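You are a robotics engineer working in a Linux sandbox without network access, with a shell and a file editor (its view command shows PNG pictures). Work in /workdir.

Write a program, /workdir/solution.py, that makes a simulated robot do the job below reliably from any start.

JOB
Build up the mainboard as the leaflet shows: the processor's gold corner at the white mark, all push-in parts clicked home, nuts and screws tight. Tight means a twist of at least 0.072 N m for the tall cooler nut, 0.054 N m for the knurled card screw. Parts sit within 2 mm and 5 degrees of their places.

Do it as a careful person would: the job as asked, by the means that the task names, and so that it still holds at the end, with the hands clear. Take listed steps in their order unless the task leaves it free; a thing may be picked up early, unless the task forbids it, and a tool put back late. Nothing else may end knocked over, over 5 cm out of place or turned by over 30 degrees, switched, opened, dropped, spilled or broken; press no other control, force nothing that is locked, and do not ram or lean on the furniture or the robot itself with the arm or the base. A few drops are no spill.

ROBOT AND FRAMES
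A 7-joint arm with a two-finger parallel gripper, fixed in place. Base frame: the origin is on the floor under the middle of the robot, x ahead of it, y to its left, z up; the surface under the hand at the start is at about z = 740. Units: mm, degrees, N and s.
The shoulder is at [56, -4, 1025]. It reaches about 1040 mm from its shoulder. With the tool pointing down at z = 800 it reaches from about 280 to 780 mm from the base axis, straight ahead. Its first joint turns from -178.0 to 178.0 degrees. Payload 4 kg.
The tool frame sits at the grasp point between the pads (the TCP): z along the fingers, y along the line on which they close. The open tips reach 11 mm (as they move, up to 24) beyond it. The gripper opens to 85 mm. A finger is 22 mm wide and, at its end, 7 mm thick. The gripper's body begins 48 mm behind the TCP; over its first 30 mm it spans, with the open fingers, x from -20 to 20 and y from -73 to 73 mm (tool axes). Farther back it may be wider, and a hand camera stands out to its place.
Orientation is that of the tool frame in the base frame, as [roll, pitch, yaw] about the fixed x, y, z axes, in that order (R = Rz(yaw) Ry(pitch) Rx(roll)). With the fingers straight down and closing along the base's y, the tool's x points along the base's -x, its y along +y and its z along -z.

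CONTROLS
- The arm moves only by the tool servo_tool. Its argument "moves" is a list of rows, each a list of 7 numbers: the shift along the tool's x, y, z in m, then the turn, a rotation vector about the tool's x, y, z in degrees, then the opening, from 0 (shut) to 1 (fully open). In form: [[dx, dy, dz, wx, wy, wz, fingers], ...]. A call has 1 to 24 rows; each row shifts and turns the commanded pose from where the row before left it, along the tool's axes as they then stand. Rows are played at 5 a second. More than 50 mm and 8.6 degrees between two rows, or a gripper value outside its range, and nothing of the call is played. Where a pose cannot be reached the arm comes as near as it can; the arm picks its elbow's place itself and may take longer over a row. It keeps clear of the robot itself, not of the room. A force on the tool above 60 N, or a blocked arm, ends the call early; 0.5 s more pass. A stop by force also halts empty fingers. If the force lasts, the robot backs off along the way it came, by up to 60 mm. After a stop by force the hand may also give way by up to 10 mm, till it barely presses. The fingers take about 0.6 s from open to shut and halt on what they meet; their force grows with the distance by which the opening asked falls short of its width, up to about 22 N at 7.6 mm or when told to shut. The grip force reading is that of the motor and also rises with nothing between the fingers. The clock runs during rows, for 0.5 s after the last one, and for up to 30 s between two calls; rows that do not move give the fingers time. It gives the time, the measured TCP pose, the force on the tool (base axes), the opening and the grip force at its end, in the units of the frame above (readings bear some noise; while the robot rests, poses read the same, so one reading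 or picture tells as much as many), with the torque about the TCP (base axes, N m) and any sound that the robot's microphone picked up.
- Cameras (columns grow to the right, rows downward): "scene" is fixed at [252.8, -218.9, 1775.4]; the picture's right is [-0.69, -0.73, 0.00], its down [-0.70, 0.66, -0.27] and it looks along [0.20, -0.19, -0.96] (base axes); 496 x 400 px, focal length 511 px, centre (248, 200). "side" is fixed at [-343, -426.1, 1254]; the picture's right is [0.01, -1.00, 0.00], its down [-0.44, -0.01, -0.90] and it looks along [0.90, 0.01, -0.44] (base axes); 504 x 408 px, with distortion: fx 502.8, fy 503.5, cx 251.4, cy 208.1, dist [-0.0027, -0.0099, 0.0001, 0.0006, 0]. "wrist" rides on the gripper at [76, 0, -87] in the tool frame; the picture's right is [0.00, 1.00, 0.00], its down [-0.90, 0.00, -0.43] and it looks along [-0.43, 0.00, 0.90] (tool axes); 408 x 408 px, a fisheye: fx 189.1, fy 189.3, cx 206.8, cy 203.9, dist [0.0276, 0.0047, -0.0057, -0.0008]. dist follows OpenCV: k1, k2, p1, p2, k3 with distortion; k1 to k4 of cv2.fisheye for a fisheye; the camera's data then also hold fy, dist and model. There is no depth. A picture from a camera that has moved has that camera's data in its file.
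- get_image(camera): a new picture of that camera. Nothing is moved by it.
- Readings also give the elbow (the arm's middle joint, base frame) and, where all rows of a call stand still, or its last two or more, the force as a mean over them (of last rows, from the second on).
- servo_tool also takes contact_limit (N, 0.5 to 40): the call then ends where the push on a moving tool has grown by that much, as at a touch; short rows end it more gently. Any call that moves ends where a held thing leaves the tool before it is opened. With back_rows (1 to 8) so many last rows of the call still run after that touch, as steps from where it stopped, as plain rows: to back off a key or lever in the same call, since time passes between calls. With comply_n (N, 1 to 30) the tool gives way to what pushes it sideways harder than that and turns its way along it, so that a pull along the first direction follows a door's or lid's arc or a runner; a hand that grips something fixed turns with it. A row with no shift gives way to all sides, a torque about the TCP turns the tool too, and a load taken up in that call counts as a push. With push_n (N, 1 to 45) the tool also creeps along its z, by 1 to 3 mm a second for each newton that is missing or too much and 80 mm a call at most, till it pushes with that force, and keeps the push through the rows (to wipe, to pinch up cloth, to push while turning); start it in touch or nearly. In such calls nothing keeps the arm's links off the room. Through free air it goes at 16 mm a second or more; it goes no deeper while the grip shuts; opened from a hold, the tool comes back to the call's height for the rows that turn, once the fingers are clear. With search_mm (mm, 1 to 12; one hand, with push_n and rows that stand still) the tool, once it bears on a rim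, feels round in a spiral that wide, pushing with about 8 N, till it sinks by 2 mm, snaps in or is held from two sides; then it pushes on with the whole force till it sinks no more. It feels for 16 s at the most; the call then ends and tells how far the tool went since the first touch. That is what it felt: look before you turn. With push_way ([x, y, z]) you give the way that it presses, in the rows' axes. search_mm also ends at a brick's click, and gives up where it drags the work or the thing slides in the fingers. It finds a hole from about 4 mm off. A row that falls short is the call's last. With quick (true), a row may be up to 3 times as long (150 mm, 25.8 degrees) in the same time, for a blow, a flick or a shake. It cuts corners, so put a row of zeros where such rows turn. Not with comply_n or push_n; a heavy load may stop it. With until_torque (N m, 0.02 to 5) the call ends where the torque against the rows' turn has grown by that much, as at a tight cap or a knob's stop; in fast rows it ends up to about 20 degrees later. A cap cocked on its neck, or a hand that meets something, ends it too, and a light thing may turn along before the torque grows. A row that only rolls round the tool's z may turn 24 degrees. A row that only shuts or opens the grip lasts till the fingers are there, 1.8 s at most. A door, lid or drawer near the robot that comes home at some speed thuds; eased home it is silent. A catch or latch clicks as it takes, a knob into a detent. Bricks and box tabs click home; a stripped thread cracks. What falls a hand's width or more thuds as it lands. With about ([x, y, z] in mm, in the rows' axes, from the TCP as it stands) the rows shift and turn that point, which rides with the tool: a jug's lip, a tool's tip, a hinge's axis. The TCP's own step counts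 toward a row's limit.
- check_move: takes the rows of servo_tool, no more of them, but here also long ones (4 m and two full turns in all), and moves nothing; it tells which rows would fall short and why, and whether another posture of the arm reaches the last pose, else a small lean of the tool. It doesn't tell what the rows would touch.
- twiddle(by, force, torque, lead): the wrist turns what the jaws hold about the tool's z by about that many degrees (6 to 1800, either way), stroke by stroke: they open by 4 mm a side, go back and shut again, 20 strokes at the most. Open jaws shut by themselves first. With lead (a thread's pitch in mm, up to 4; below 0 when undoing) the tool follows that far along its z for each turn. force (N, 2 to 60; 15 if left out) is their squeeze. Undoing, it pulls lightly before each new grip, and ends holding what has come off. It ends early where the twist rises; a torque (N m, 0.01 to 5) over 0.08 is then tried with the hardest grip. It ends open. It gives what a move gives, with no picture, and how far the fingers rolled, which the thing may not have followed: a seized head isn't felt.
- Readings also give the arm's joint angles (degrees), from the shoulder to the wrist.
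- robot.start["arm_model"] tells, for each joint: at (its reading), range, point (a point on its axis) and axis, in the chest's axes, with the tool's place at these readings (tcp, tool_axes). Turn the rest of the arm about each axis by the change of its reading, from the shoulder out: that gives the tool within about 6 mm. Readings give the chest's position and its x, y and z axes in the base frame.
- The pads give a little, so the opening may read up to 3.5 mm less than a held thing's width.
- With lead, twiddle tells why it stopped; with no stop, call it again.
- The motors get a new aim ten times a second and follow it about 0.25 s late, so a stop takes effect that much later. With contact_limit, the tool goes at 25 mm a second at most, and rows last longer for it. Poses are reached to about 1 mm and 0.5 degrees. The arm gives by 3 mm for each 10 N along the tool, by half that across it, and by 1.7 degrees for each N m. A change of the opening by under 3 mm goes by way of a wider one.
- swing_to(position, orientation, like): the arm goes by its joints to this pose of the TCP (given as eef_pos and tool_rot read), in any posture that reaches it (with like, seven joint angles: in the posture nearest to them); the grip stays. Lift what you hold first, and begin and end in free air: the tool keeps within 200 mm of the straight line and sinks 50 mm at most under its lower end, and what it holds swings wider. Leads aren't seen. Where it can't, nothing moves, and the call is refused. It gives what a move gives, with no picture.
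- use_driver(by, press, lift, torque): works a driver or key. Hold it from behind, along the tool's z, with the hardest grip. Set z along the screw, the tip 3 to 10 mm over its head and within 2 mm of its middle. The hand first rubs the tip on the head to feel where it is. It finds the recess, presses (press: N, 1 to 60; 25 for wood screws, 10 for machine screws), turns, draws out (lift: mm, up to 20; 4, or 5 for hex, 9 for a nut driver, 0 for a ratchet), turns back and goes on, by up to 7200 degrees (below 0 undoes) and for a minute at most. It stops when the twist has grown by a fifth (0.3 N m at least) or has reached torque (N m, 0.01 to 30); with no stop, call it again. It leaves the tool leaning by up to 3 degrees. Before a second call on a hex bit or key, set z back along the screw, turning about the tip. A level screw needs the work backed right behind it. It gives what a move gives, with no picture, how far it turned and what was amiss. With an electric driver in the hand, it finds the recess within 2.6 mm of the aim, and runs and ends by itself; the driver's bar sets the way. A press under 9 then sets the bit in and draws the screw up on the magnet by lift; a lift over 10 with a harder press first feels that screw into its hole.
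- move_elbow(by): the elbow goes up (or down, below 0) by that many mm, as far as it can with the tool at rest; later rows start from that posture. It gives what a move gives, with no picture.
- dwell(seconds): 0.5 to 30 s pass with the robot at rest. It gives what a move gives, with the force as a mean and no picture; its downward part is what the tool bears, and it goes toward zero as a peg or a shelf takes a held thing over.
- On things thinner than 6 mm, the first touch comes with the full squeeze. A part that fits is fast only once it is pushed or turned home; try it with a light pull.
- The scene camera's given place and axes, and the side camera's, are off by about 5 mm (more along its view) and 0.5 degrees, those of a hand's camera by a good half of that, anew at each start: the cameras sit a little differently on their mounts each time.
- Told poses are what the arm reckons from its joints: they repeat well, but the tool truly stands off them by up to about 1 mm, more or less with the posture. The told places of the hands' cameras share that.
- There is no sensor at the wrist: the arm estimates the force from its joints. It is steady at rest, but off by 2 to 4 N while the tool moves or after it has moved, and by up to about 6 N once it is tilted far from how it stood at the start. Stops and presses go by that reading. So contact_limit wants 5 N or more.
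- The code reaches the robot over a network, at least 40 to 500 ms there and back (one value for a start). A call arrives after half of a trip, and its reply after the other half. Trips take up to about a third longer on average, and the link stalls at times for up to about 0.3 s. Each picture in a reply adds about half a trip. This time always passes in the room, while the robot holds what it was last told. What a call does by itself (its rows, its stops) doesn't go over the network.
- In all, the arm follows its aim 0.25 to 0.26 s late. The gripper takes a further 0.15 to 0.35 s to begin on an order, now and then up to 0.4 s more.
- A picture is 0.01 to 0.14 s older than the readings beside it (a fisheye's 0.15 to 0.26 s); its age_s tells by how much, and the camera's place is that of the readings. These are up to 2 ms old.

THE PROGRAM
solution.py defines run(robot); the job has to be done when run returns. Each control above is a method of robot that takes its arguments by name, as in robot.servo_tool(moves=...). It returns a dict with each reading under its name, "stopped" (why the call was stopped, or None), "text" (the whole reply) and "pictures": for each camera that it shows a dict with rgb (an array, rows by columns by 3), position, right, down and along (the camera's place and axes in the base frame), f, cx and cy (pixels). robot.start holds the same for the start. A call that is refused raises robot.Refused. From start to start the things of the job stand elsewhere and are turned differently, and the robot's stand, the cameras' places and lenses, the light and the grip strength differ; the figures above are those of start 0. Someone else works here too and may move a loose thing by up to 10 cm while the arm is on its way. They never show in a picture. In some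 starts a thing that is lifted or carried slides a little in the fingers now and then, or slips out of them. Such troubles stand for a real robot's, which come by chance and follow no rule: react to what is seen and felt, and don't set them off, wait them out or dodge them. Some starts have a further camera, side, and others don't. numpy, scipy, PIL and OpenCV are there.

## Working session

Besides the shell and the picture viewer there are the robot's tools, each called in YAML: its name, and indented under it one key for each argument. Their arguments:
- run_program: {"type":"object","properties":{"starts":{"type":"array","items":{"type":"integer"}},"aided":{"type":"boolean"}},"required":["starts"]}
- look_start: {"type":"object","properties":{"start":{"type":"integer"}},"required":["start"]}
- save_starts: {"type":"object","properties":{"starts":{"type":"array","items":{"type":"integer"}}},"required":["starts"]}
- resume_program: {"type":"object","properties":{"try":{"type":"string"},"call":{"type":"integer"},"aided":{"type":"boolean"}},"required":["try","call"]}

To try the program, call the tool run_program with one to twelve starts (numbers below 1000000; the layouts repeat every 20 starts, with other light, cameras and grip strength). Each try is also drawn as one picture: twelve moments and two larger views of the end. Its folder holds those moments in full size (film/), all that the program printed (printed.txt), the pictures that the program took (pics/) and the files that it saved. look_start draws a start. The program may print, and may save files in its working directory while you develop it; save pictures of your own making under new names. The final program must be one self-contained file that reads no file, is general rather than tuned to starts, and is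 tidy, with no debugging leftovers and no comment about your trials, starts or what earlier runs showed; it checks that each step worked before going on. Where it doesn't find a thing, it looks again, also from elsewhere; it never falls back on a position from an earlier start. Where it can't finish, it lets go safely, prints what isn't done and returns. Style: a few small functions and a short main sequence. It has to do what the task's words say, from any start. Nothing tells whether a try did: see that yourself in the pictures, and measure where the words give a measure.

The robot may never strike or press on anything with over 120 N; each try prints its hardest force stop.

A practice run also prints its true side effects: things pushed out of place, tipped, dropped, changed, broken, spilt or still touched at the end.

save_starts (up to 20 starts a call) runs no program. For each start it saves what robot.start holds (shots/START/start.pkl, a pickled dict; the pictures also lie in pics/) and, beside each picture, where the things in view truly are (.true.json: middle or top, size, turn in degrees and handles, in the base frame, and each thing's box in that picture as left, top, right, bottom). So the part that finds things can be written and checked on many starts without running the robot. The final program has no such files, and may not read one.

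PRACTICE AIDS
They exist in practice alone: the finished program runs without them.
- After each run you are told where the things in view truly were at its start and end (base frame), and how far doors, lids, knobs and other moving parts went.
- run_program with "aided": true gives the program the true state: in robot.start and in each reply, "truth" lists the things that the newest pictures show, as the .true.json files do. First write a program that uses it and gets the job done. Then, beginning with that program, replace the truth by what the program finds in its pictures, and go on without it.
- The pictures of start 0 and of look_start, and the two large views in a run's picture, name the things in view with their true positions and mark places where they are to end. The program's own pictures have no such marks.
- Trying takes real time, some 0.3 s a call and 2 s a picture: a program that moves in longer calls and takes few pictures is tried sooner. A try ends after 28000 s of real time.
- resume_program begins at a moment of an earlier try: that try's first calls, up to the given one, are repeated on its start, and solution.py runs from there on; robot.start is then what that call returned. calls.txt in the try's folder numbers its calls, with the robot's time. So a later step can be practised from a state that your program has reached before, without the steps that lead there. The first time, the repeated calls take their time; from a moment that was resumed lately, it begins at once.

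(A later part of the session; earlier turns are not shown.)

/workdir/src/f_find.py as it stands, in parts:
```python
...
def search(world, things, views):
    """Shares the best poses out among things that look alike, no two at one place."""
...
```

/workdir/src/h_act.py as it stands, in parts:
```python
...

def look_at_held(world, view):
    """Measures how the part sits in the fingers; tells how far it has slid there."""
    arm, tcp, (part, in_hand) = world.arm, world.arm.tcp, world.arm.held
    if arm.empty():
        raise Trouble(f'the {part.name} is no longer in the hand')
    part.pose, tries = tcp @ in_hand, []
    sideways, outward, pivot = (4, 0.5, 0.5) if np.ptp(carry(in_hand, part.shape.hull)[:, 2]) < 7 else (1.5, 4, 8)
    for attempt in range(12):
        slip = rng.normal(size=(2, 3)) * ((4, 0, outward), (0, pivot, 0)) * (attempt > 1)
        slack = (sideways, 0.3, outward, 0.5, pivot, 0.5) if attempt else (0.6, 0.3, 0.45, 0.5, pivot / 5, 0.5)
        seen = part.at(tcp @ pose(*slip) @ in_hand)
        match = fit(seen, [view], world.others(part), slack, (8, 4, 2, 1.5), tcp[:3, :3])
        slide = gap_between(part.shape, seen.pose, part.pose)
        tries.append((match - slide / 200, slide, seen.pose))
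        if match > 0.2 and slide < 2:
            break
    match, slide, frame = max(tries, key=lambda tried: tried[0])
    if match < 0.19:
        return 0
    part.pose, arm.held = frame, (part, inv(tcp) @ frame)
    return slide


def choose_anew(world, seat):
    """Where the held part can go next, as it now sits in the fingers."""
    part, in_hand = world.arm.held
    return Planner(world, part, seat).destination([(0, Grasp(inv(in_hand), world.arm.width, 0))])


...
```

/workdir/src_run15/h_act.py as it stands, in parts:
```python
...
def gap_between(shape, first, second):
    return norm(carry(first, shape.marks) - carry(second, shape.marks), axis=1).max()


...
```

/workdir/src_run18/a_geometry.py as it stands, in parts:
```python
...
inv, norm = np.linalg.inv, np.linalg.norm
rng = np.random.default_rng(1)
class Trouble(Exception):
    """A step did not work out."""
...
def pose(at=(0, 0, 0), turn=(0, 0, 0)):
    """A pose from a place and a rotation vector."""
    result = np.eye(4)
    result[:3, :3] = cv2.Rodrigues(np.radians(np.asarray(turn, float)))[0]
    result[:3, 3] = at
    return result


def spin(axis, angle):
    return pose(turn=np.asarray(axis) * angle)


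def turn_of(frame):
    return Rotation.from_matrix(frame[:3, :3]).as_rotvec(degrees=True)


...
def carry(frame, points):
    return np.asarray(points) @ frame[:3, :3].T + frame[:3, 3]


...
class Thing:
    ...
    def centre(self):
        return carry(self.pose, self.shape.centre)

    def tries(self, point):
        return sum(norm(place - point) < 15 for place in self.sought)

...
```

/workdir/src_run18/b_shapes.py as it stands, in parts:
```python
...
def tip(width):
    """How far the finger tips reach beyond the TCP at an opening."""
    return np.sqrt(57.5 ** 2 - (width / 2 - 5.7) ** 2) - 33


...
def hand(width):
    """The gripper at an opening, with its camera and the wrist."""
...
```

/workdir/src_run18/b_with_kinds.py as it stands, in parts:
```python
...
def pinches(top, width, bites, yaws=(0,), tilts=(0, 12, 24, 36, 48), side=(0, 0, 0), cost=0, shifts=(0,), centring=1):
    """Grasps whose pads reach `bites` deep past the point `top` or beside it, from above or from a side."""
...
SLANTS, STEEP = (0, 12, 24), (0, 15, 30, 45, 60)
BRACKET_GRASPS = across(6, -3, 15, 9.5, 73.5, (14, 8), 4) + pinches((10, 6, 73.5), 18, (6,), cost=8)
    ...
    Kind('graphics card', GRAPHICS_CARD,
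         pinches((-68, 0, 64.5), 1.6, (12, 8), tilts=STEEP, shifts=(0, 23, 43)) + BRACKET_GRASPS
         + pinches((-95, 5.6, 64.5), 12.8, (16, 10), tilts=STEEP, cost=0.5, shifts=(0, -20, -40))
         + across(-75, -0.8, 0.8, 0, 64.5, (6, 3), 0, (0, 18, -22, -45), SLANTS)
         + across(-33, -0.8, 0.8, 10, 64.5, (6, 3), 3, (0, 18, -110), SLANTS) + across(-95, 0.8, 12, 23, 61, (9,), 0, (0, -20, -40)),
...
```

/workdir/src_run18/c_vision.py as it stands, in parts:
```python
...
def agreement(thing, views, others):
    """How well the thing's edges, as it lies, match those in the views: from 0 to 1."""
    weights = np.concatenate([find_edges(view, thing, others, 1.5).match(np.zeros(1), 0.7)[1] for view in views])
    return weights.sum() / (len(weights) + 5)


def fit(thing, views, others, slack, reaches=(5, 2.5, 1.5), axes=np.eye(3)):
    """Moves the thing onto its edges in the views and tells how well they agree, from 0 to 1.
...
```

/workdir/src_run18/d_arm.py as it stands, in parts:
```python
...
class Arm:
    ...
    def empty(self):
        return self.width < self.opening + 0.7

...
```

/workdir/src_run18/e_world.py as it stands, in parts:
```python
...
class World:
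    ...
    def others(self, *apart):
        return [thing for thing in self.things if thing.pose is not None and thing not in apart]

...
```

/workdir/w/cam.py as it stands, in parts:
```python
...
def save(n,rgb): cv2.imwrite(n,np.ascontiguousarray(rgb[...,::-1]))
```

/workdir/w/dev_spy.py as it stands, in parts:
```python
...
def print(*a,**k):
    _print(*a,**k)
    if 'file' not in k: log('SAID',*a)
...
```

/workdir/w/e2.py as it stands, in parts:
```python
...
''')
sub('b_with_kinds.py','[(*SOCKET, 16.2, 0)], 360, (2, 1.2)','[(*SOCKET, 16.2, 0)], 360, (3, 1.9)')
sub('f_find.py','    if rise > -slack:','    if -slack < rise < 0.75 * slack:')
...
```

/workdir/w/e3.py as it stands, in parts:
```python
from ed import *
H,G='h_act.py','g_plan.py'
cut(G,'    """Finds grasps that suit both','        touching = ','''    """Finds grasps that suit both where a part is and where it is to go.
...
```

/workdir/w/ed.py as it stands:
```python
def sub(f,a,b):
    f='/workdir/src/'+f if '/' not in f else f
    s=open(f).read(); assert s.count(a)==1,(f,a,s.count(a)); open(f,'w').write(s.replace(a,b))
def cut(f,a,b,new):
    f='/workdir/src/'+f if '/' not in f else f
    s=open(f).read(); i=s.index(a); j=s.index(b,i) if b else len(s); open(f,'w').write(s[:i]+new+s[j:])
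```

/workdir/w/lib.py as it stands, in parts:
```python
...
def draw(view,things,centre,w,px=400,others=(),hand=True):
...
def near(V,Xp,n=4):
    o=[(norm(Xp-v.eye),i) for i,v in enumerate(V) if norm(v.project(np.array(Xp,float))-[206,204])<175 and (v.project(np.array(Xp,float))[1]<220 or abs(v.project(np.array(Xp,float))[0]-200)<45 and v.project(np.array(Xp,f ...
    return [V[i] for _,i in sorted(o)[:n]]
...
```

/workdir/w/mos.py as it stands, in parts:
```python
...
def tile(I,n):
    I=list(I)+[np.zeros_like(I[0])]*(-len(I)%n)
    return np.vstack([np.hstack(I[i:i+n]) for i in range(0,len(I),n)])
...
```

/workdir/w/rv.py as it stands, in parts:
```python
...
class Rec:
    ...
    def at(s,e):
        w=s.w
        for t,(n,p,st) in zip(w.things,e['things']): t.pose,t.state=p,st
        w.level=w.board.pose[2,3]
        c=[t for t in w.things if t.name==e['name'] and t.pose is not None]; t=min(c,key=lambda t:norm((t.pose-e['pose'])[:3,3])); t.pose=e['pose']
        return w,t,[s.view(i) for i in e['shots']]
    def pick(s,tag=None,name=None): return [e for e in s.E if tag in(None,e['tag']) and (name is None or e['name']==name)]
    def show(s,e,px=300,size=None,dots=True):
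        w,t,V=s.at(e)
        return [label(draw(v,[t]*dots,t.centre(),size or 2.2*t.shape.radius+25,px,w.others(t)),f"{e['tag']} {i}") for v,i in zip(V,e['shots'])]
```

```bash
cd /workdir/runs && grep -l "CLOSE graphics card w12.8" */log.txt; for f in $(grep -l "CLOSE graphics card w12.8" */log.txt); do grep -A32 "CLOSE graphics card w12.8" $f | cut -c1-230 | head -40; done; grep -h "CLOSE graphics\|PLAN graphics" 018*/log.txt | cut -c1-170
```

```text
018_start120/log.txt
CLOSE graphics card w12.8 overlap 11.7 at [-185.8  144.8   80.8] z [-0.02, 0.04, -1.0] y [-0.39, 0.92, 0.04]
   #1177 t2850 servo_tool 1  [-185.8  144.   100.6] F [ 2.1 -1.3 -0.1] Tz 0.21 w 24.7 j3 -2 
   #1178 t2851 dwell 0  [-185.6  144.1  100.6] F [ 2.2 -1.3 -0.2] Tz 0.17 w 24.7 j3 -2 
   #1179 t2853 servo_tool 1 {'contact_limit': 9} [-185.2  144.2   80.8] F [-0.1 -0.4  0.5] Tz 0.17 w 24.7 j3 -2 
   #1180 t2854 dwell 0  [-185.1  144.1   80.9] F [ 0.  -0.6  0.4] Tz 0.12 w 24.7 j3 -2 
   #1181 t2855 servo_tool 1  [-186.   144.6   81.2] F [-0.1 -0.4  0.6] Tz 0.08 w 24.7 j3 -2 
   #1182 t2857 servo_tool 3  [-185.9  144.5   81. ] F [-0.8 -0.4  0.7] Tz 0.12 w 12.7 j3 -2 
   #1183 t2859 servo_tool 1 {'contact_limit': 15} [-186.3  145.2  106.5] F [-0.8 -1.5 -0.2] Tz 0.04 w 12.7 j3 -2 
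   #1184 t2864 servo_tool 22  [-53.2  32.1 115. ] F [ 1.6 -0.5 -0.2] Tz 0.06 w 12.7 j3 20 
   #1185 t2865 dwell 0  [-53.2  32.1 115.2] F [ 1.7 -0.6 -0.7] Tz 0.05 w 12.7 j3 20 
   #1186 picture 159
held graphics card slide 1.3 q0.26 [-1.2 -0.1  0.1] [0.5 0.2 0.1]
   #1187 t2868 servo_tool 1 {'contact_limit': 8} [-53.9  33.5  97.7] F [ 0.9  0.2 -0.5] Tz 0.33 w 12.7 j3 19 
   #1188 t2869 dwell 0  [-53.7  33.5  98. ] F [ 0.5  0.2 -0.5] Tz 0.34 w 12.7 j3 19 
   #1189 t2870 servo_tool 1  [-53.2  32.8  98.7] F [ 0.4  0.5 -1.3] Tz 0.23 w 12.7 j3 19 
INSTALL graphics card seat tool at [-53.6  33.   85.3] z [0.01, -0.01, -1.0]
   #1190 t2872 servo_tool 1 {'contact_limit': 6} [-53.3  32.1  85.8] F [-0.8 -0.3  0.1] Tz 0.16 w 12.7 j3 19 heard: snap | stopped in row 1: contact
   #1191 t2873 dwell 0  [-53.3  32.1  85.8] F [-1.3 -0.1 -0.4] Tz 0.16 w 12.7 j3 19 
entered True
   #1192 t2875 servo_tool 3  [-53.3  32.5  86.4] F [-0.1 -1.4  1.3] Tz 0.04 w 24.7 j3 19 
   #1193 t2876 servo_tool 1  [-53.2  32.3 121. ] F [ 0.3  0.1 -0.1] Tz 0.12 w 24.7 j3 20 
DONE graphics card t2876
PLAN screw [260.6  12.5   6.5] up [-0.0, 1.0, 0.0] -> [439.5 -56.2  11.1] cost 1.8+1.1+0.9 w12.8 z [-0.0, -0.26, -0.97] out 0 [] cpu 2
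   #1194 t2881 servo_tool 9  [260.1  30.1  92.6] F [ 1.1 -0.2  0.6] Tz 0.08 w 24.7 j3 20 
   #1195 t2882 dwell 0  [259.8  30.3  93. ] F [ 0.8 -0.2  0.1] Tz 0.1 w 24.7 j3 20 
   #1196 picture 160
confirm screw True q0.61 moved [ 0.1 -0.1  0. ] [-0.4 -0.4  0. ]
CLOSE screw w12.8 overlap 5.7 at [260.7  20.3  28.1] z [-0.0, -0.26, -0.97] y [1.0, -0.01, 0.0]
   #1197 t2885 servo_tool 1  [261.3  30.2  62.9] F [0.  0.8 1.1] Tz 0.09 w 24.7 j3 20 
   #1198 t2886 dwell 0  [261.3  30.3  62.8] F [-0.1  0.8  1.2] Tz 0.07 w 24.7 j3 20 
   #1199 t2887 servo_tool 1  [260.3  28.6  61.9] F [ 0.8 -0.2  0.7] Tz 0.15 w 24.7 j3 20 
   #1200 t2890 servo_tool 1 {'contact_limit': 9} [260.6  19.9  27.4] F [ 0.5 -0.1  1.7] Tz 0.16 w 24.7 j3 19 
   #1201 t2892 dwell 0  [260.6  20.   27.6] F [0.5 0.4 1.7] Tz 0.12 w 24.7 j3 19 
PLAN graphics card [-214.3  132.8   44.7] up [0.01, -0.01, 1.0] -> seat cost 0.5+3.5+0.3 w12.8 z [-0.02, 0.04, -1.0] out 0 [] cpu 1
CLOSE graphics card w12.8 overlap 11.7 at [-185.8  144.8   80.8] z [-0.02, 0.04, -1.0] y [-0.39, 0.92, 0.04]
PLAN graphics card [-155.    33.5   16.8] up [0.01, 1.0, -0.05] -> [ 241.4 -210.5    8.1] cost 0.0+0.5+1.9 w38.0 z [0.05, -0.01, -1.0] out 0 [] cpu 2
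CLOSE graphics card w38.0 overlap 9.0 at [-161.6   64.5   36.1] z [0.05, -0.02, -1.0] y [1.0, 0.02, 0.05]
PLAN graphics card [ 240.5 -211.7    8.2] up [0.02, 1.0, -0.01] -> seat cost 0.0+0.8+0.3 w1.6 z [-0.0, 1.0, 0.01] out 0 [] cpu 0
CLOSE graphics card w1.6 overlap 11.2 at [ 236.7 -251.7    2.1] z [-0.0, 1.0, 0.0] y [0.01, 0.0, -1.0]
PLAN graphics card [-34.8  33.8  31. ] up [0.05, -1.0, -0.03] -> [ 408.  -211.8    7.7] cost 0.0+1.1+0.3 w64.5 z [0.06, -0.0, -1.0] out 0 [] cpu 3
CLOSE graphics card w64.5 overlap 6.0 at [-43.9  24.9  49.9] z [0.07, -0.02, -1.0] y [-0.47, 0.88, -0.05]
PLAN graphics card [ 408.6 -210.8    8.2] up [0.03, -1.0, -0.01] -> seat cost 0.0+1.3+0.3 w1.6 z [-0.01, 1.0, 0.01] out 0 [] cpu 0
CLOSE graphics card w1.6 overlap 11.2 at [ 413.  -250.8   14.5] z [-0.01, 1.0, -0.0] y [0.03, 0.0, 1.0]
PLAN graphics card [86.9 61.  21.3] up [0.14, -0.99, -0.03] -> [ 362.5 -210.2    7.8] cost 3.0+0.3+0.3 w54.5 z [-0.14, 0.0, -0.99] out 0 [] cpu 2
CLOSE graphics card w54.5 overlap 6.0 at [59.6 54.3 47. ] z [-0.14, -0.01, -0.99] y [0.2, -0.98, -0.02]
PLAN graphics card [-79.6 -14.5  27.1] up [0.06, -1.0, 0.0] -> [ 319.5 -211.8    7.7] cost 0.0+0.3+2.4 w64.5 z [-0.01, 0.05, -1.0] out 0 [] cpu 2
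CLOSE graphics card w64.5 overlap 6.0 at [-73.6 -25.6  45.5] z [-0.01, 0.05, -1.0] y [0.99, 0.12, -0.01]
PLAN graphics card [40.6  5.4 31.4] up [0.04, -0.79, 0.61] -> [ 482.9 -212.2    7.6] cost 11.7+2.9+0.4 w49.8 z [0.04, 0.23, -0.97] out 0 [] cpu 3
CLOSE graphics card w49.8 overlap 3.0 at [71.4 -1.4 45.3] z [0.05, 0.23, -0.97] y [0.03, 0.97, 0.23]
PLAN graphics card [ 483.3 -211.8    8.2] up [0.03, -1.0, -0.01] -> seat cost 0.0+1.2+0.3 w1.6 z [0.0, 1.0, 0.01] out 0 [] cpu 0
CLOSE graphics card w1.6 overlap 11.2 at [ 487.4 -251.8   13.4] z [-0.0, 1.0, -0.0] y [0.03, 0.0, 1.0]
PLAN graphics card [ 249.7 -220.4    6. ] up [-0.01, -1.0, -0.01] -> seat cost 0.7+0.6+0.3 w1.6 z [-0.53, 0.85, 0.01] out 0 [] cpu 0
CLOSE graphics card w1.6 overlap 8.0 at [ 276.2 -255.7   11.5] z [-0.53, 0.85, 0.01] y [0.0, -0.01, 1.0]
PLAN graphics card [ 257.8 -222.9    5.3] up [0.0, -1.0, -0.02] -> seat cost 0.0+1.3+0.3 w1.6 z [-0.56, 0.83, 0.02] out 0 [] cpu 0
CLOSE graphics card w1.6 overlap 11.2 at [ 283.6 -253.9   11.8] z [-0.57, 0.82, 0.01] y [0.0, -0.0, 1.0]
PLAN graphics card [-116.6   39.5   24.3] up [0.14, -0.84, 0.53] -> [ 256.4 -211.2    7.7] cost 1.5+1.3+0.3 w64.5 z [0.54, 0.08, -0.84] out 0 [] cpu 2
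CLOSE graphics card w64.5 overlap 6.0 at [-127.7   29.8   38.7] z [0.54, 0.08, -0.84] y [0.76, 0.38, 0.52]
PLAN graphics card [ 256.7 -211.2    7.1] up [0.03, -1.0, -0.01] -> seat cost 0.0+0.6+0.3 w1.6 z [-0.0, 1.0, 0.01] out 0 [] cpu 0
CLOSE graphics card w1.6 overlap 11.2 at [ 260.8 -251.3   13. ] z [-0.0, 1.0, 0.0] y [0.03, -0.0, 1.0]
PLAN graphics card [-237.7   38.5   20.9] up [0.09, -0.97, 0.22] -> [ 242.1 -211.8    7.7] cost 1.0+0.9+0.3 w64.5 z [0.33, 0.34, -0.88] out 0 [] cpu 3
CLOSE graphics card w64.5 overlap 4.7 at [-248.7   24.7   39.8] z [0.33, 0.34, -0.88] y [-0.36, 0.91, 0.21]
PLAN graphics card [ 242.  -211.2    8.1] up [0.03, -1.0, -0.0] -> seat cost 0.0+0.8+0.3 w1.6 z [-0.0, 1.0, 0.0] out 0 [] cpu 0
CLOSE graphics card w1.6 overlap 11.2 at [ 246.2 -251.3   14. ] z [-0.0, 1.0, -0.0] y [0.03, 0.0, 1.0]
PLAN graphics card [-240.   169.8    9. ] up [0.04, -1.0, 0.0] -> [ 253.8 -210.2    7.8] cost 1.5+1.0+0.3 w64.5 z [0.03, 0.01, -1.0] out 0 [] cpu 3
CLOSE graphics card w64.5 overlap 6.0 at [-232.2  167.9   27.9] z [0.03, 0.02, -1.0] y [-0.37, 0.93, 0.01]
PLAN graphics card [ 253.1 -210.7    8.3] up [0.03, -1.0, -0.01] -> seat cost 0.0+0.5+0.3 w1.6 z [-0.0, 1.0, 0.01] out 0 [] cpu 1
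CLOSE graphics card w1.6 overlap 11.2 at [ 257.4 -250.8   13.9] z [-0.0, 1.0, 0.01] y [0.03, -0.01, 1.0]
PLAN graphics card [-123.2  112.5   30.6] up [0.12, -0.78, 0.61] -> [ 290.1 -211.3    7.8] cost 5.5+4.0+1.6 w64.5 z [-0.48, 0.41, -0.78] out 14 [] cpu 9
CLOSE graphics card w64.5 overlap 2.1 at [-165.2   71.6   40.6] z [-0.48, 0.41, -0.78] y [0.41, -0.68, -0.61]
PLAN graphics card [ 293.1 -210.9    8.2] up [0.03, -1.0, -0.0] -> seat cost 0.0+0.7+0.3 w1.6 z [0.01, 1.0, 0.0] out 0 [] cpu 0
CLOSE graphics card w1.6 overlap 11.2 at [ 296.9 -251.    14.1] z [0.01, 1.0, 0.0] y [0.03, -0.0, 1.0]
PLAN graphics card [-261.6 -214.3    6.2] up [0.0, 1.0, -0.0] -> seat cost 1.9+0.3+0.3 w1.6 z [0.57, 0.82, 0.0] out 0 [] cpu 0
CLOSE graphics card w1.6 overlap 11.8 at [-268.5 -258.     0.5] z [0.57, 0.82, -0.0] y [0.0, -0.01, -1.0]
```

```bash
cd /workdir/w && export OMP_NUM_THREADS=1 OPENBLAS_NUM_THREADS=1 && cat > t_stock.py <<'EOF'
from rv import *
for run in sys.argv[1:]:
    R=Rec(run); e=R.pick('stock')[0]; w,t,V=R.at(e); t0=time.time(); out=[]
    for name in ('processor sink','fan','regulator sink','chipset sink'):
        p=[p for p in w.parts if p.name==name][0]; old=p.pose; p.pose=None
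        search(w,[p],V[1:15]); a=(p.pose[2,2],p.mark); search(w,[p],V[1:])
        out.append(f'{name[:4]} up {old[2,2]:.0f}>{a[0]:.0f}>{p.pose[2,2]:.0f} m{1000*a[1]:.0f}>{1000*p.mark:.0f} d{norm(p.centre()-p.at(old).centre()):.1f}')
    print(run,' | '.join(out),'%.0fs'%(time.time()-t0),flush=True)
EOF
(timeout 550 python3 t_stock.py 018_start120 018_start123 018_start125 018_start130 > /tmp/s1.txt 2>&1 &) ; timeout 550 python3 t_stock.py 018_start131 018_start121 018_start124 016_start106; sleep 5; cat /tmp/s1.txt
```

```text
018_start131 proc up 1>1>1 m187>176 d0.2 | fan up -1>1>1 m277>216 d1.4 | regu up -1>1>1 m134>204 d0.3 | chip up -1>1>1 m212>403 d0.0 32s
018_start121 proc up -1>1>1 m138>185 d3.5 | fan up 1>1>1 m223>222 d0.2 | regu up 1>1>1 m182>188 d0.0 | chip up 1>1>1 m203>394 d0.0 31s
018_start124 proc up 1>1>1 m193>185 d0.3 | fan up 1>1>1 m293>249 d0.5 | regu up -1>1>1 m139>212 d0.6 | chip up 1>1>1 m199>339 d2.6 32s
016_start106 proc up 1>1>1 m234>198 d0.2 | fan up -1>1>1 m297>269 d1.1 | regu up -1>1>1 m198>218 d0.0 | chip up -1>1>1 m214>360 d0.1 28s
018_start120 proc up 1>1>1 m97>104 d0.3 | fan up -1>1>1 m239>180 d1.3 | regu up 1>1>1 m92>95 d0.0 | chip up 1>1>1 m255>422 d0.0 32s
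018_start123 proc up 1>1>1 m189>220 d0.6 | fan up -1>1>1 m210>234 d1.5 | regu up 1>1>1 m225>212 d30.0 | chip up -1>1>1 m268>458 d0.0 34s
018_start125 proc up -1>1>1 m204>215 d3.9 | fan up -1>1>1 m309>281 d1.1 | regu up 1>1>1 m123>165 d0.2 | chip up -1>1>1 m210>497 d0.1 31s
018_start130 proc up -1>1>1 m224>175 d4.7 | fan up -1>1>1 m332>256 d1.0 | regu up 1>1>1 m155>180 d0.0 | chip up 1>1>1 m186>470 d0.0 27s
```

```bash
cd /workdir/w && export OMP_NUM_THREADS=1 OPENBLAS_NUM_THREADS=1 && python3 - <<'EOF'
from ed import *
sub('b_with_kinds.py','''         pinches((-68, 0, 64.5), 1.6, (12, 8), tilts=STEEP, shifts=(0, 23, 43)) + BRACKET_GRASPS
         + pinches((-95, 5.6, 64.5), 12.8, (16, 10), tilts=STEEP, cost=0.5, shifts=(0, -20, -40))
''','''         pinches((-95, 5.6, 64.5), 12.8, (16, 12.5, 10), tilts=STEEP, shifts=(0, -20)) + BRACKET_GRASPS
         + pinches((-68, 0, 64.5), 1.6, (12, 8), tilts=STEEP, cost=5, shifts=(0, 23, 43))
''')
cut('h_act.py','def look_at_held','def choose_anew','''def look_at_held(world, view):
    """Measures how the part sits in the fingers; tells how far it has slid or swung there."""
    arm, tcp, (part, in_hand) = world.arm, world.arm.tcp, world.arm.held
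    if arm.empty():
        raise Trouble(f'the {part.name} is no longer in the hand')
    part.pose, pads, tries = tcp @ in_hand, pose((tip(arm.width) - 5) * Z), []
    sideways, outward, pivot = (4, 0.5, 0.5) if np.ptp(carry(in_hand, part.shape.hull)[:, 2]) < 7 else (1.5, 4, 8)
    slips = [pose(*rng.normal(size=(2, 3)) * ((4, 0, outward), (0, pivot, 0))) for _ in range(10)]
    swings = [pads @ spin(Y, angle) @ inv(pads) for angle in range(-48, 49, 6) if pivot > 1 and part.shape.radius > 30]
    for attempt, slip in enumerate([np.eye(4)] * 2 + slips + swings):
        slack = (sideways, 0.3, outward, 0.5, pivot, 0.5) if attempt else (0.6, 0.3, 0.45, 0.5, pivot / 5, 0.5)
        seen = part.at(tcp @ slip @ in_hand)
        match = fit(seen, [view], world.others(part), slack, (8, 4, 2, 1.5), tcp[:3, :3])
        slide = gap_between(part.shape, seen.pose, part.pose)
        tries.append((match - min(slide, 10) / 200, slide, seen.pose))
        if match > 0.23 and slide < 2:
            break
    match, slide, frame = max(tries, key=lambda tried: tried[0])
    if match < 0.19:
        return 0
    part.pose, arm.held = frame, (part, inv(tcp) @ frame)
    return slide


''')
EOF
cat > t_held.py <<'EOF'
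from rv import *
for run in sys.argv[1:]:
    R=Rec(run)
    for e in R.pick('held'):
        w,t,V=R.at(e); v=V[0]
        if t.shape.radius<=30 and 0: continue
        w.arm.tcp=v.hand.pose; w.arm.width=R.d['shots'][e['shots'][0]][1]['grip_width']; w.arm.opening=0; w.arm.held=(t,e['before'])
        old=e['pose']; t0=time.time()
        try: s=look_at_held(w,v)
        except Trouble: continue
        q=agreement(t,[v],w.others(t)); q0=agreement(t.at(old),[v],w.others(t)); g=gap_between(t.shape,old,t.pose)
        if g>1 or q<.23 or s>2.5: print(run[-3:],t.name,e['shots'],'w%.1f'%w.arm.width,'slide %.1f q %.2f oldq %.2f differs %.1f'%(s,q,q0,g),turn_of(w.arm.held[1]@inv(e['before'])).round(),'%.1fs'%(time.time()-t0),flush=True)
        R.V.clear()
EOF
(timeout 550 python3 t_held.py 018_start12{0,1,2,3,4,5} > /tmp/s1.txt 2>&1 &) ; timeout 550 python3 t_held.py 018_start12{6,7,8,9} 018_start13{0,1}; sleep 3; cat /tmp/s1.txt
```

```text
126 processor [42] w30.8 slide 1.1 q 0.21 oldq 0.20 differs 1.1 [0. 1. 0.] 0.2s
126 coin cell [48] w20.0 slide 0.6 q 0.19 oldq 0.19 differs 0.1 [ 0.  1. -0.] 0.2s
126 chipset sink [53] w34.8 slide 3.8 q 0.27 oldq 0.19 differs 3.5 [-0.  1.  0.] 0.2s
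126 nut [65] w15.6 slide 2.5 q 0.23 oldq 0.21 differs 2.3 [0. 1. 0.] 0.3s
126 nut [67] w15.6 slide 0.0 q 0.12 oldq 0.12 differs 0.0 [ 0. -0.  0.] 0.2s
126 graphics card [77] w1.6 slide 33.6 q 0.25 oldq 0.06 differs 33.6 [ 0. 30. -0.] 0.5s
126 graphics card [78] w1.6 slide 0.0 q 0.04 oldq 0.04 differs 0.0 [ 0.  0. -0.] 0.5s
126 graphics card [79] w1.6 slide 0.0 q 0.07 oldq 0.07 differs 0.0 [ 0.  0. -0.] 0.5s
126 graphics card [80] w1.6 slide 38.2 q 0.27 oldq 0.04 differs 38.2 [-0. 33. -1.] 0.4s
126 graphics card [86] w1.6 slide 35.9 q 0.27 oldq 0.20 differs 34.6 [ 1. 29. -0.] 0.5s
126 graphics card [87] w1.6 slide 0.0 q 0.10 oldq 0.10 differs 0.0 [-0. -0. -0.] 0.5s
126 graphics card [88] w1.6 slide 0.0 q 0.07 oldq 0.07 differs 0.0 [-0. -0. -0.] 0.5s
126 graphics card [89] w1.6 slide 44.1 q 0.27 oldq 0.03 differs 44.1 [-0. 34. -0.] 0.4s
126 screw [99] w12.8 slide 0.8 q 0.22 oldq 0.19 differs 0.5 [-0. -3. -0.] 0.1s
127 processor [38] w30.8 slide 1.1 q 0.21 oldq 0.20 differs 1.3 [ 0.  2. -0.] 0.2s
127 chipset sink [52] w35.2 slide 1.4 q 0.19 oldq 0.21 differs 1.4 [ 0. -3.  0.] 0.2s
127 nut [64] w15.6 slide 0.3 q 0.20 oldq 0.20 differs 0.0 [-0.  0.  0.] 0.3s
127 nut [66] w15.9 slide 0.0 q 0.17 oldq 0.17 differs 0.0 [-0.  0.  0.] 0.2s
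127 screw [82] w12.8 slide 0.5 q 0.23 oldq 0.23 differs 0.0 [ 0. -1.  0.] 0.1s
127 screw [84] w12.8 slide 1.3 q 0.22 oldq 0.22 differs 0.0 [ 0.  0. -0.] 0.1s
129 nut [140] w16.0 slide 1.7 q 0.24 oldq 0.22 differs 1.8 [ 0.  4. -0.] 0.2s
129 nut [142] w16.0 slide 0.4 q 0.19 oldq 0.19 differs 0.2 [-0.  0. -0.] 0.2s
130 nut [63] w16.0 slide 0.9 q 0.21 oldq 0.22 differs 0.8 [-0.  0.  0.] 0.3s
130 fan [71] w49.9 slide 3.5 q 0.33 oldq 0.28 differs 3.8 [ 0. -2.  0.] 0.4s
130 fan [72] w49.9 slide 3.9 q 0.18 oldq 0.21 differs 4.0 [-0.  3.  0.] 0.4s
130 fan [73] w49.9 slide 5.0 q 0.27 oldq 0.29 differs 8.8 [ 0. -6. -0.] 0.4s
130 fan [74] w49.9 slide 9.5 q 0.36 oldq 0.36 differs 0.0 [-0.  9.  0.] 0.4s
130 fan [83] w49.9 slide 2.4 q 0.27 oldq 0.21 differs 3.5 [-0.  4.  0.] 0.4s
130 fan [84] w49.9 slide 3.9 q 0.34 oldq 0.34 differs 0.2 [0. 3. 0.] 0.3s
130 fan [96] w49.9 slide 3.1 q 0.28 oldq 0.26 differs 3.0 [-0. -0.  0.] 0.4s
130 fan [97] w49.9 slide 4.4 q 0.23 oldq 0.23 differs 0.6 [-0. -9.  0.] 0.4s
130 fan [98] w49.9 slide 4.8 q 0.24 oldq 0.23 differs 6.3 [-0. -6. -0.] 0.4s
130 fan [106] w49.9 slide 2.3 q 0.25 oldq 0.23 differs 2.4 [ 0. -4.  0.] 0.2s
130 fan [114] w49.9 slide 6.7 q 0.29 oldq 0.20 differs 7.1 [ -0. -18.  -0.] 0.5s
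130 fan [115] w49.9 slide 3.1 q 0.32 oldq 0.32 differs 0.0 [-0.  2.  1.] 0.3s
130 fan [122] w49.9 slide 0.8 q 0.23 oldq 0.23 differs 0.0 [ 0. -1. -0.] 0.2s
130 fan [123] w49.9 slide 2.5 q 0.35 oldq 0.35 differs 0.0 [-0.  3. -0.] 0.4s
130 fan [128] w49.9 slide 3.8 q 0.22 oldq 0.29 differs 4.4 [ 0. -8. -0.] 0.4s
130 fan [129] w49.9 slide 5.5 q 0.26 oldq 0.20 differs 6.6 [-0. -5. -0.] 0.4s
130 fan [130] w49.9 slide 2.1 q 0.27 oldq 0.22 differs 2.3 [-0. -6. -0.] 0.4s
130 fan [131] w49.9 slide 8.9 q 0.27 oldq 0.26 differs 12.8 [ 0. -7. -0.] 0.4s
130 fan [132] w49.9 slide 12.3 q 0.29 oldq 0.26 differs 11.9 [-0. 34.  0.] 0.3s
130 fan [133] w49.9 slide 22.5 q 0.27 oldq 0.21 differs 22.6 [  0. -55.   0.] 0.3s
130 graphics card [165] w64.0 slide 8.8 q 0.54 oldq 0.54 differs 0.0 [ 0. -5. -0.] 0.4s
130 graphics card [172] w1.6 slide 12.7 q 0.30 oldq 0.20 differs 12.8 [-0. 11. -0.] 0.5s
130 graphics card [173] w1.6 slide 38.3 q 0.28 oldq 0.16 differs 38.3 [ 0. 33.  0.] 0.5s
130 graphics card [174] w1.6 slide 38.7 q 0.30 oldq 0.22 differs 40.9 [ 0. 33.  0.] 0.5s
130 graphics card [175] w1.6 slide 36.6 q 0.30 oldq 0.15 differs 36.6 [-0. 31.  1.] 0.5s
130 graphics card [176] w1.6 slide 0.0 q 0.06 oldq 0.06 differs 0.0 [0. 0. 0.] 0.4s
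131 nut [89] w16.1 slide 0.5 q 0.22 oldq 0.22 differs 0.0 [-0.  0.  0.] 0.2s
131 nut [91] w16.1 slide 0.0 q 0.09 oldq 0.09 differs 0.0 [-0.  0. -0.] 0.2s
131 fan [98] w49.9 slide 3.9 q 0.24 oldq 0.19 differs 3.8 [ 0.  9. -0.] 0.4s
131 fan [104] w49.9 slide 9.5 q 0.26 oldq 0.20 differs 9.5 [  0. -26.  -0.] 0.4s
131 fan [105] w49.9 slide 1.1 q 0.22 oldq 0.22 differs 0.3 [ 0. -3. -0.] 0.2s
131 fan [107] w49.9 slide 3.9 q 0.34 oldq 0.34 differs 0.3 [-0.  3. -0.] 0.3s
131 fan [113] w49.9 slide 1.4 q 0.21 oldq 0.21 differs 0.8 [-0. -1.  0.] 0.4s
131 fan [114] w49.9 slide 8.4 q 0.28 oldq 0.22 differs 8.2 [  0. -16.  -0.] 0.4s
131 fan [119] w49.9 slide 2.2 q 0.21 oldq 0.21 differs 0.3 [-0.  3.  0.] 0.4s
131 fan [120] w49.9 slide 10.8 q 0.27 oldq 0.20 differs 10.9 [ -0. -19.  -0.] 0.4s
131 fan [121] w49.9 slide 0.3 q 0.21 oldq 0.21 differs 0.0 [-0.  1.  0.] 0.4s
131 fan [126] w49.9 slide 2.6 q 0.23 oldq 0.24 differs 4.3 [-0. -5. -0.] 0.4s
131 fan [127] w49.9 slide 7.3 q 0.25 oldq 0.20 differs 6.6 [  0. -13.  -0.] 0.4s
131 fan [128] w49.9 slide 2.6 q 0.23 oldq 0.20 differs 2.1 [-0. -2.  0.] 0.4s
131 fan [129] w49.9 slide 2.8 q 0.23 oldq 0.20 differs 2.0 [-0. -4.  0.] 0.4s
131 fan [130] w49.9 slide 2.8 q 0.36 oldq 0.36 differs 0.0 [0. 3. 0.] 0.3s
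131 fan [135] w49.9 slide 0.9 q 0.23 oldq 0.23 differs 0.0 [-0. -2.  0.] 0.1s
131 fan [137] w49.9 slide 0.4 q 0.22 oldq 0.22 differs 0.0 [ 0. -1. -0.] 0.4s
131 fan [142] w49.9 slide 2.2 q 0.23 oldq 0.20 differs 3.3 [ 0.  3. -0.] 0.4s
131 fan [143] w49.9 slide 7.9 q 0.28 oldq 0.21 differs 6.4 [ -0. -19.  -0.] 0.4s
131 fan [145] w49.9 slide 4.9 q 0.26 oldq 0.27 differs 6.7 [ -0. -12.   0.] 0.5s
131 fan [146] w49.9 slide 12.5 q 0.23 oldq 0.11 differs 12.5 [-0. 25. -0.] 0.4s
131 fan [152] w49.9 slide 7.5 q 0.28 oldq 0.22 differs 7.1 [  0. -18.  -0.] 0.4s
131 fan [157] w49.9 slide 6.9 q 0.26 oldq 0.14 differs 6.9 [ -0. -19.   0.] 0.4s
131 fan [158] w49.9 slide 6.7 q 0.26 oldq 0.21 differs 5.4 [  0. -20.  -0.] 0.4s
131 fan [160] w49.9 slide 6.2 q 0.36 oldq 0.36 differs 0.1 [-0.  8.  0.] 0.3s
131 fan [165] w49.9 slide 2.1 q 0.21 oldq 0.19 differs 1.3 [ 0.  3. -0.] 0.4s
131 fan [168] w49.9 slide 2.9 q 0.34 oldq 0.34 differs 0.3 [0. 2. 0.] 0.4s
131 fan [173] w49.9 slide 2.6 q 0.24 oldq 0.31 differs 18.7 [-0.  2. -0.] 0.4s
120 processor [38] w30.7 slide 0.4 q 0.23 oldq 0.23 differs 0.0 [-0. -0. -0.] 0.5s
120 nut [68] w16.1 slide 1.8 q 0.23 oldq 0.22 differs 1.7 [ 0.  1. -0.] 0.2s
120 fan [76] w50.4 slide 3.6 q 0.21 oldq 0.21 differs 0.4 [ 0. -2. -0.] 0.4s
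120 fan [91] w49.9 slide 1.3 q 0.21 oldq 0.20 differs 1.1 [-0. -4. -0.] 0.4s
120 fan [93] w49.9 slide 4.3 q 0.23 oldq 0.21 differs 4.1 [-0. -5. -0.] 0.4s
120 fan [98] w49.9 slide 8.8 q 0.26 oldq 0.20 differs 8.4 [  0. -21.  -0.] 0.4s
120 fan [99] w49.9 slide 1.3 q 0.22 oldq 0.22 differs 0.1 [-0.  2.  0.] 0.4s
120 fan [100] w49.9 slide 0.4 q 0.22 oldq 0.22 differs 0.1 [-0.  1.  0.] 0.4s
120 fan [105] w49.9 slide 1.4 q 0.21 oldq 0.20 differs 2.1 [-0. -2. -0.] 0.4s
120 fan [106] w49.9 slide 4.6 q 0.25 oldq 0.22 differs 4.1 [ 0. -4. -0.] 0.4s
120 fan [107] w49.9 slide 1.2 q 0.22 oldq 0.22 differs 1.0 [-0.  3. -0.] 0.4s
120 fan [112] w49.9 slide 8.5 q 0.25 oldq 0.20 differs 8.6 [ -0. -25.   0.] 0.4s
120 fan [113] w49.9 slide 3.4 q 0.22 oldq 0.20 differs 3.3 [ 0.  3. -0.] 0.4s
120 fan [114] w49.9 slide 2.2 q 0.22 oldq 0.21 differs 0.7 [ 0. -5. -0.] 0.4s
120 fan [115] w49.9 slide 3.2 q 0.33 oldq 0.33 differs 0.0 [-0.  4. -0.] 0.3s
120 fan [122] w49.9 slide 2.1 q 0.22 oldq 0.20 differs 1.3 [-0. -3. -0.] 0.4s
120 fan [123] w49.9 slide 2.6 q 0.35 oldq 0.35 differs 0.1 [ 0.  3. -0.] 0.3s
120 fan [128] w49.9 slide 1.4 q 0.20 oldq 0.26 differs 10.3 [ 0. -4.  0.] 0.4s
120 fan [129] w49.9 slide 13.8 q 0.25 oldq 0.04 differs 13.8 [ 0. 31. -0.] 0.3s
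121 nut [70] w15.6 slide 4.3 q 0.24 oldq 0.19 differs 4.5 [ 0. -0.  0.] 0.3s
121 nut [95] w15.6 slide 0.0 q 0.01 oldq 0.34 differs 9.2 [-0.  0.  0.] 0.1s
121 nut [122] w15.6 slide 0.6 q 0.21 oldq 0.21 differs 0.0 [-0. -0. -0.] 0.2s
121 screw [195] w12.7 slide 0.0 q 0.00 oldq 0.00 differs 0.0 [ 0. -0.  0.] 0.1s
122 coin cell [48] w19.9 slide 0.9 q 0.21 oldq 0.21 differs 0.6 [ 0. -1.  0.] 0.1s
122 screw [80] w12.9 slide 5.0 q 0.28 oldq 0.25 differs 3.2 [  0. -12.  -0.] 0.2s
122 screw [81] w12.9 slide 4.8 q 0.24 oldq 0.17 differs 4.8 [  0. -10.  -0.] 0.2s
123 regulator sink [48] w14.1 slide 18.5 q 0.25 oldq 0.10 differs 18.5 [-0. 48.  0.] 0.3s
123 regulator sink [49] w14.1 slide 18.2 q 0.22 oldq 0.10 differs 18.2 [ 0. 48.  0.] 0.3s
123 regulator sink [50] w14.1 slide 18.4 q 0.23 oldq 0.11 differs 18.4 [-0. 48. -0.] 0.3s
123 regulator sink [51] w14.1 slide 18.4 q 0.22 oldq 0.08 differs 18.4 [ 0. 48. -0.] 0.2s
123 regulator sink [55] w14.1 slide 18.1 q 0.25 oldq 0.13 differs 18.1 [ 0. 48.  0.] 0.3s
123 regulator sink [56] w14.1 slide 17.6 q 0.22 oldq 0.11 differs 17.6 [ 0. 47.  0.] 0.3s
123 regulator sink [57] w14.1 slide 17.7 q 0.26 oldq 0.23 differs 26.0 [-0. 48. -0.] 0.3s
123 regulator sink [58] w14.1 slide 11.6 q 0.28 oldq 0.28 differs 1.8 [  0. -12.  -0.] 0.2s
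123 regulator sink [59] w14.1 slide 15.1 q 0.32 oldq 0.21 differs 14.0 [ 0. -7. -0.] 0.2s
123 nut [101] w15.6 slide 5.5 q 0.23 oldq 0.23 differs 7.0 [ -0. -10.  -0.] 0.3s
123 fan [104] w49.9 slide 0.0 q 0.00 oldq 0.00 differs 0.0 [ 0. -0.  0.] 0.1s
123 fan [108] w49.9 slide 3.2 q 0.32 oldq 0.27 differs 9.4 [-0. -2.  0.] 0.4s
123 fan [113] w49.9 slide 1.9 q 0.25 oldq 0.21 differs 1.6 [ 0. -5. -0.] 0.2s
123 fan [114] w49.9 slide 0.6 q 0.23 oldq 0.23 differs 0.0 [-0. -1.  1.] 0.2s
123 fan [122] w49.9 slide 1.8 q 0.23 oldq 0.22 differs 0.4 [ 0. -3. -0.] 0.2s
123 fan [127] w49.9 slide 2.1 q 0.25 oldq 0.22 differs 3.0 [ 0. -1.  0.] 0.4s
123 fan [128] w49.9 slide 0.7 q 0.23 oldq 0.23 differs 0.0 [-0. -1.  0.] 0.2s
123 fan [129] w49.9 slide 1.1 q 0.23 oldq 0.23 differs 0.0 [-0.  2. -0.] 0.2s
123 fan [134] w49.9 slide 1.9 q 0.23 oldq 0.20 differs 2.5 [ 0. -5. -0.] 0.2s
123 fan [142] w50.4 slide 16.8 q 0.26 oldq 0.21 differs 16.6 [ -0. -29.   0.] 0.4s
123 fan [143] w49.9 slide 1.8 q 0.24 oldq 0.22 differs 1.3 [-0.  3. -0.] 0.2s
123 fan [148] w49.9 slide 1.6 q 0.23 oldq 0.22 differs 1.5 [-0. -3.  0.] 0.2s
123 fan [149] w49.9 slide 1.8 q 0.24 oldq 0.22 differs 2.3 [ 0. -2.  0.] 0.2s
123 fan [156] w49.9 slide 3.3 q 0.25 oldq 0.21 differs 3.9 [-0.  3. -0.] 0.4s
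123 fan [157] w49.9 slide 8.2 q 0.30 oldq 0.25 differs 6.5 [  0. -23.  -0.] 0.4s
123 fan [158] w49.9 slide 4.7 q 0.24 oldq 0.24 differs 0.5 [ 0.  9. -0.] 0.4s
123 fan [164] w49.9 slide 1.6 q 0.23 oldq 0.22 differs 1.5 [ 0.  0. -0.] 0.2s
123 fan [171] w49.9 slide 1.4 q 0.23 oldq 0.22 differs 0.3 [-0. -3.  1.] 0.2s
123 fan [173] w49.9 slide 6.8 q 0.28 oldq 0.21 differs 6.8 [  0. -20.  -0.] 0.4s
123 fan [174] w49.9 slide 3.0 q 0.33 oldq 0.33 differs 0.0 [ 0.  3. -0.] 0.3s
123 fan [179] w49.9 slide 2.0 q 0.23 oldq 0.22 differs 1.3 [ 0. -3.  0.] 0.2s
123 fan [180] w49.9 slide 2.4 q 0.27 oldq 0.20 differs 4.0 [-0.  4. -0.] 0.4s
123 fan [181] w49.9 slide 2.9 q 0.25 oldq 0.25 differs 0.0 [ 0.  3. -0.] 0.4s
123 fan [182] w49.9 slide 3.3 q 0.23 oldq 0.23 differs 0.1 [ 0. -7.  0.] 0.4s
123 fan [183] w49.9 slide 9.0 q 0.20 oldq 0.20 differs 9.7 [  0. -16.  -0.] 0.4s
123 fan [184] w49.9 slide 3.7 q 0.31 oldq 0.31 differs 0.1 [0. 5. 0.] 0.3s
123 fan [190] w49.9 slide 0.8 q 0.23 oldq 0.21 differs 1.7 [-0.  2.  0.] 0.2s
123 fan [198] w49.9 slide 2.7 q 0.23 oldq 0.21 differs 3.4 [-0.  3. -0.] 0.4s
123 fan [199] w50.4 slide 3.3 q 0.32 oldq 0.32 differs 0.1 [ 0.  2. -1.] 0.3s
125 coin cell [48] w20.0 slide 0.0 q 0.21 oldq 0.21 differs 0.0 [-0. -0. -0.] 0.2s
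125 nut [73] w16.0 slide 6.5 q 0.22 oldq 0.20 differs 4.5 [  0. -11.   0.] 0.2s
125 fan [75] w50.0 slide 3.1 q 0.61 oldq 0.61 differs 0.1 [ 0.  1. -0.] 0.2s
125 fan [80] w50.5 slide 10.6 q 0.28 oldq 0.26 differs 10.4 [ 0. -9. -0.] 0.4s
125 fan [81] w50.5 slide 1.9 q 0.22 oldq 0.21 differs 1.4 [-0.  3.  0.] 0.4s
125 fan [82] w50.0 slide 7.2 q 0.21 oldq 0.27 differs 0.3 [-0. 13.  0.] 0.4s
125 fan [91] w50.0 slide 2.0 q 0.26 oldq 0.22 differs 2.3 [ 0.  0. -1.] 0.2s
125 fan [117] w50.0 slide 2.3 q 0.28 oldq 0.21 differs 2.8 [-0.  3. -0.] 0.3s
125 fan [125] w50.0 slide 3.1 q 0.25 oldq 0.25 differs 0.2 [-0. -6. -0.] 0.4s
125 fan [134] w50.0 slide 7.2 q 0.22 oldq 0.21 differs 7.3 [  0. -20.  -1.] 0.5s
125 fan [142] w50.0 slide 2.7 q 0.34 oldq 0.34 differs 0.2 [ 0.  5. -0.] 0.3s
125 fan [147] w50.0 slide 1.6 q 0.25 oldq 0.20 differs 1.5 [-0. -1. -0.] 0.3s
125 fan [154] w50.0 slide 1.1 q 0.21 oldq 0.21 differs 0.5 [-0.  1. -0.] 0.4s
```

```bash
cd /workdir/runs && grep -n "regulator" 018_start123/log.txt | cut -c1-200 | head; grep -h "^held" 018*/log.txt | awk '{n=$2; if($3!="slide") n=$2" "$3; for(i=1;i<=NF;i++) if($i ~ /^q0/) print n, substr($i,2)}' | sort | awk '{k=$1; if(NF==3)k=$1" "$2; a[k]=a[k]" "$NF} END{for(k in a) print k":"a[k]}' | sed 's/ 0\./ /g'
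```

```text
245:PLAN regulator sink [ -16.1 -156.3    9.1] up [0.0, -0.01, 1.0] -> seat cost 0.0+0.9+0.5 w14.0 z [-0.0, -0.01, -1.0] out 0 [] cpu 0
249:confirm regulator sink True q0.31 moved [ 0.3 -0.4 -0.5] [-0.  -0.  -0.3]
250:CLOSE regulator sink w14.0 overlap 12.0 at [ -15.8 -156.4   31. ] z [-0.0, -0.01, -1.0] y [0.43, 0.9, -0.01]
262:held regulator sink slide 0.0 q0.10 [0. 0. 0.] [0. 0. 0.]
266:INSTALL regulator sink seat tool at [51.7 80.1 47.7] z [-0.0, 0.0, -1.0]
278:held regulator sink slide 0.0 q0.10 [0. 0. 0.] [0. 0. 0.]
281:INSTALL regulator sink seat tool at [51.8 79.8 47.7] z [-0.0, 0.0, -1.0]
291:held regulator sink slide 0.0 q0.11 [0. 0. 0.] [0. 0. 0.]
294:INSTALL regulator sink seat tool at [51.6 80.  47.5] z [-0.0, 0.0, -1.0]
304:held regulator sink slide 0.0 q0.08 [0. 0. 0.] [0. 0. 0.]
processor: 20 20 22 23 24 25 25 26 29 29 29 32
network card: 24 24 26 27 28 28 29 31 34 35 36 36 38 39 40 46 47 54
beeper: 30 30 32 33 33 38 39 40 40 40 41 42 44
processor sink: 40 41 42 42 46 47 47 47 47 50 55 56
coin cell: 19 21 21 23 24 26 26 27 29 31 33 34
fan: 00 04 11 14 19 19 20 20 20 20 20 20 20 20 20 20 20 20 20 20 20 20 20 20 21 21 21 21 21 21 21 21 21 21 21 21 21 21 21 21 21 21 21 21 21 22 22 22 22 22 22 22 22 22 22 22 22 22 22 22 22 22 22 22 23 23 23 23 23 23 23 23 23 23 23 23 23 23 23 23 23 23 23 23 23 23 23 24 24 24 24 24 24 24 24 24 24 24 24 24 24 24 24 24 24 24 24 24 24 24 24 24 24 25 25 25 25 25 25 25 25 25 25 25 25 25 25 25 26 26 26 26 26 26 26 26 26 26 26 26 26 26 26 26 26 26 27 27 27 27 27 27 27 27 27 27 27 27 27 27 28 28 28 28 28 28 28 29 29 29 29 29 30 30 31 31 31 31 31 31 31 32 32 32 32 32 32 32 32 32 32 33 33 33 33 33 33 34 34 34 34 34 34 34 34 34 34 34 34 35 35 35 35 35 35 35 35 35 35 35 35 36 36 36 36 36 36 36 36 36 36 37 39 41 42 42 43 43 47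 47 50 51 53 61 67
chipset sink: 19 21 30 32 36 36 38 50 52 59 61 61
nut: 09 12 17 19 19 20 20 21 21 22 22 22 22 23 25 25 25 26 26 26 27 27 29 30 34 35 43
graphics card: 03 04 04 06 06 07 07 10 15 16 20 20 22 26 31 34 36 38 39 40 43 43 48 48 50 53 54 54 55 60
memory card: 24 25 26 26 28 29 29 31 31 31 32 34 35 36 36 37 37 38 38 38 39 40 40 40 40 40 41 41 41 41 41 41 42 45 45
screw: 00 19 22 23 26 26 27 27 28 29 29 30 30 31 31 33 36 36 36 37 38 39 43 53 62
regulator sink: 08 10 10 11 11 13 21 23 28 31 35 38 40 41 41 45 46 47 48 50 51
```

```bash
cd /workdir/w && export OMP_NUM_THREADS=1 OPENBLAS_NUM_THREADS=1 && python3 - <<'EOF'
from ed import *
sub('h_act.py','if match > 0.23 and slide < 2:','if match > (0.23 if swings else 0.2) and slide < 2:')
EOF
cat > t1.py <<'EOF'
from rv import *
R=Rec('018_start123'); ims=[]
e=R.pick('stock')[0]; w,t,V=R.at(e); p=[p for p in w.parts if p.name=='regulator sink'][0]
for v in near(V,p.centre(),4): ims.append(draw(v,[p],p.centre(),160,300,w.others(p)))
for e in R.pick('confirm','regulator sink')[:1]+R.pick('held','regulator sink')[:3]: ims+=R.show(e,size=160)
save('t.png',tile(ims,4))
EOF
python3 t1.py; sed -n 300,400p ../runs/018_start123/log.txt | grep -v "^   #" | cut -c1-200; grep -m1 "^stock" ../runs/018_start123/log.txt
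```

```text
entered False
held regulator sink slide 0.0 q0.08 [0. 0. 0.] [0. 0. 0.]
confirm regulator sink True q0.20 moved [ 0.1 -0.   0. ] [ 0.  -0.   0.8]
PLAN regulator sink [-330.1   35.3   11.2] up [-0.0, 0.0, 1.0] -> seat cost 0.0+0.3+0.5 w14.0 z [0.0, 0.0, -1.0] out 0 [] cpu 0
confirm regulator sink True q0.27 moved [-0.   0.  -0.5] [-0.  0.  0.]
CLOSE regulator sink w14.0 overlap 12.0 at [-330.2   35.3   33.7] z [0.0, 0.0, -1.0] y [1.0, -0.07, 0.0]
held regulator sink slide 0.0 q0.13 [0. 0. 0.] [0. 0. 0.]
INSTALL regulator sink seat tool at [52.1 80.  47.1] z [-0.0, 0.0, -1.0]
entered False
held regulator sink slide 0.0 q0.11 [0. 0. 0.] [0. 0. 0.]
INSTALL regulator sink seat tool at [52.1 80.  47. ] z [-0.0, 0.0, -1.0]
entered False
held regulator sink slide 10.3 q0.23 [-2.7  0.3 -6.5] [  0.2 -11.   -0.3]
held regulator sink slide 12.9 q0.28 [-8.3  0.4 -1.7] [  0.3 -13.7  -0.3]
held regulator sink slide 1.3 q0.21 [-0.   0.  -0.6] [-0.  -2.1  0.1]
confirm regulator sink False q0.07 moved [0. 0. 0.] [-0. -0.  0.]
SAID the regulator sink did not stay where it was put; looking again
TROUBLE regulator sink
stock; cpu 87 [('tray', 539), ('rack', 76), ('stan', 269), ('beep', 263), ('regu', 23), ('chip', 63), ('proc', 253), ('nut', 83), ('nut', 68), ('fan', 134), ('netw', 127), ('grap', 194), ('scre', 511), ('scre', 422)]
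```

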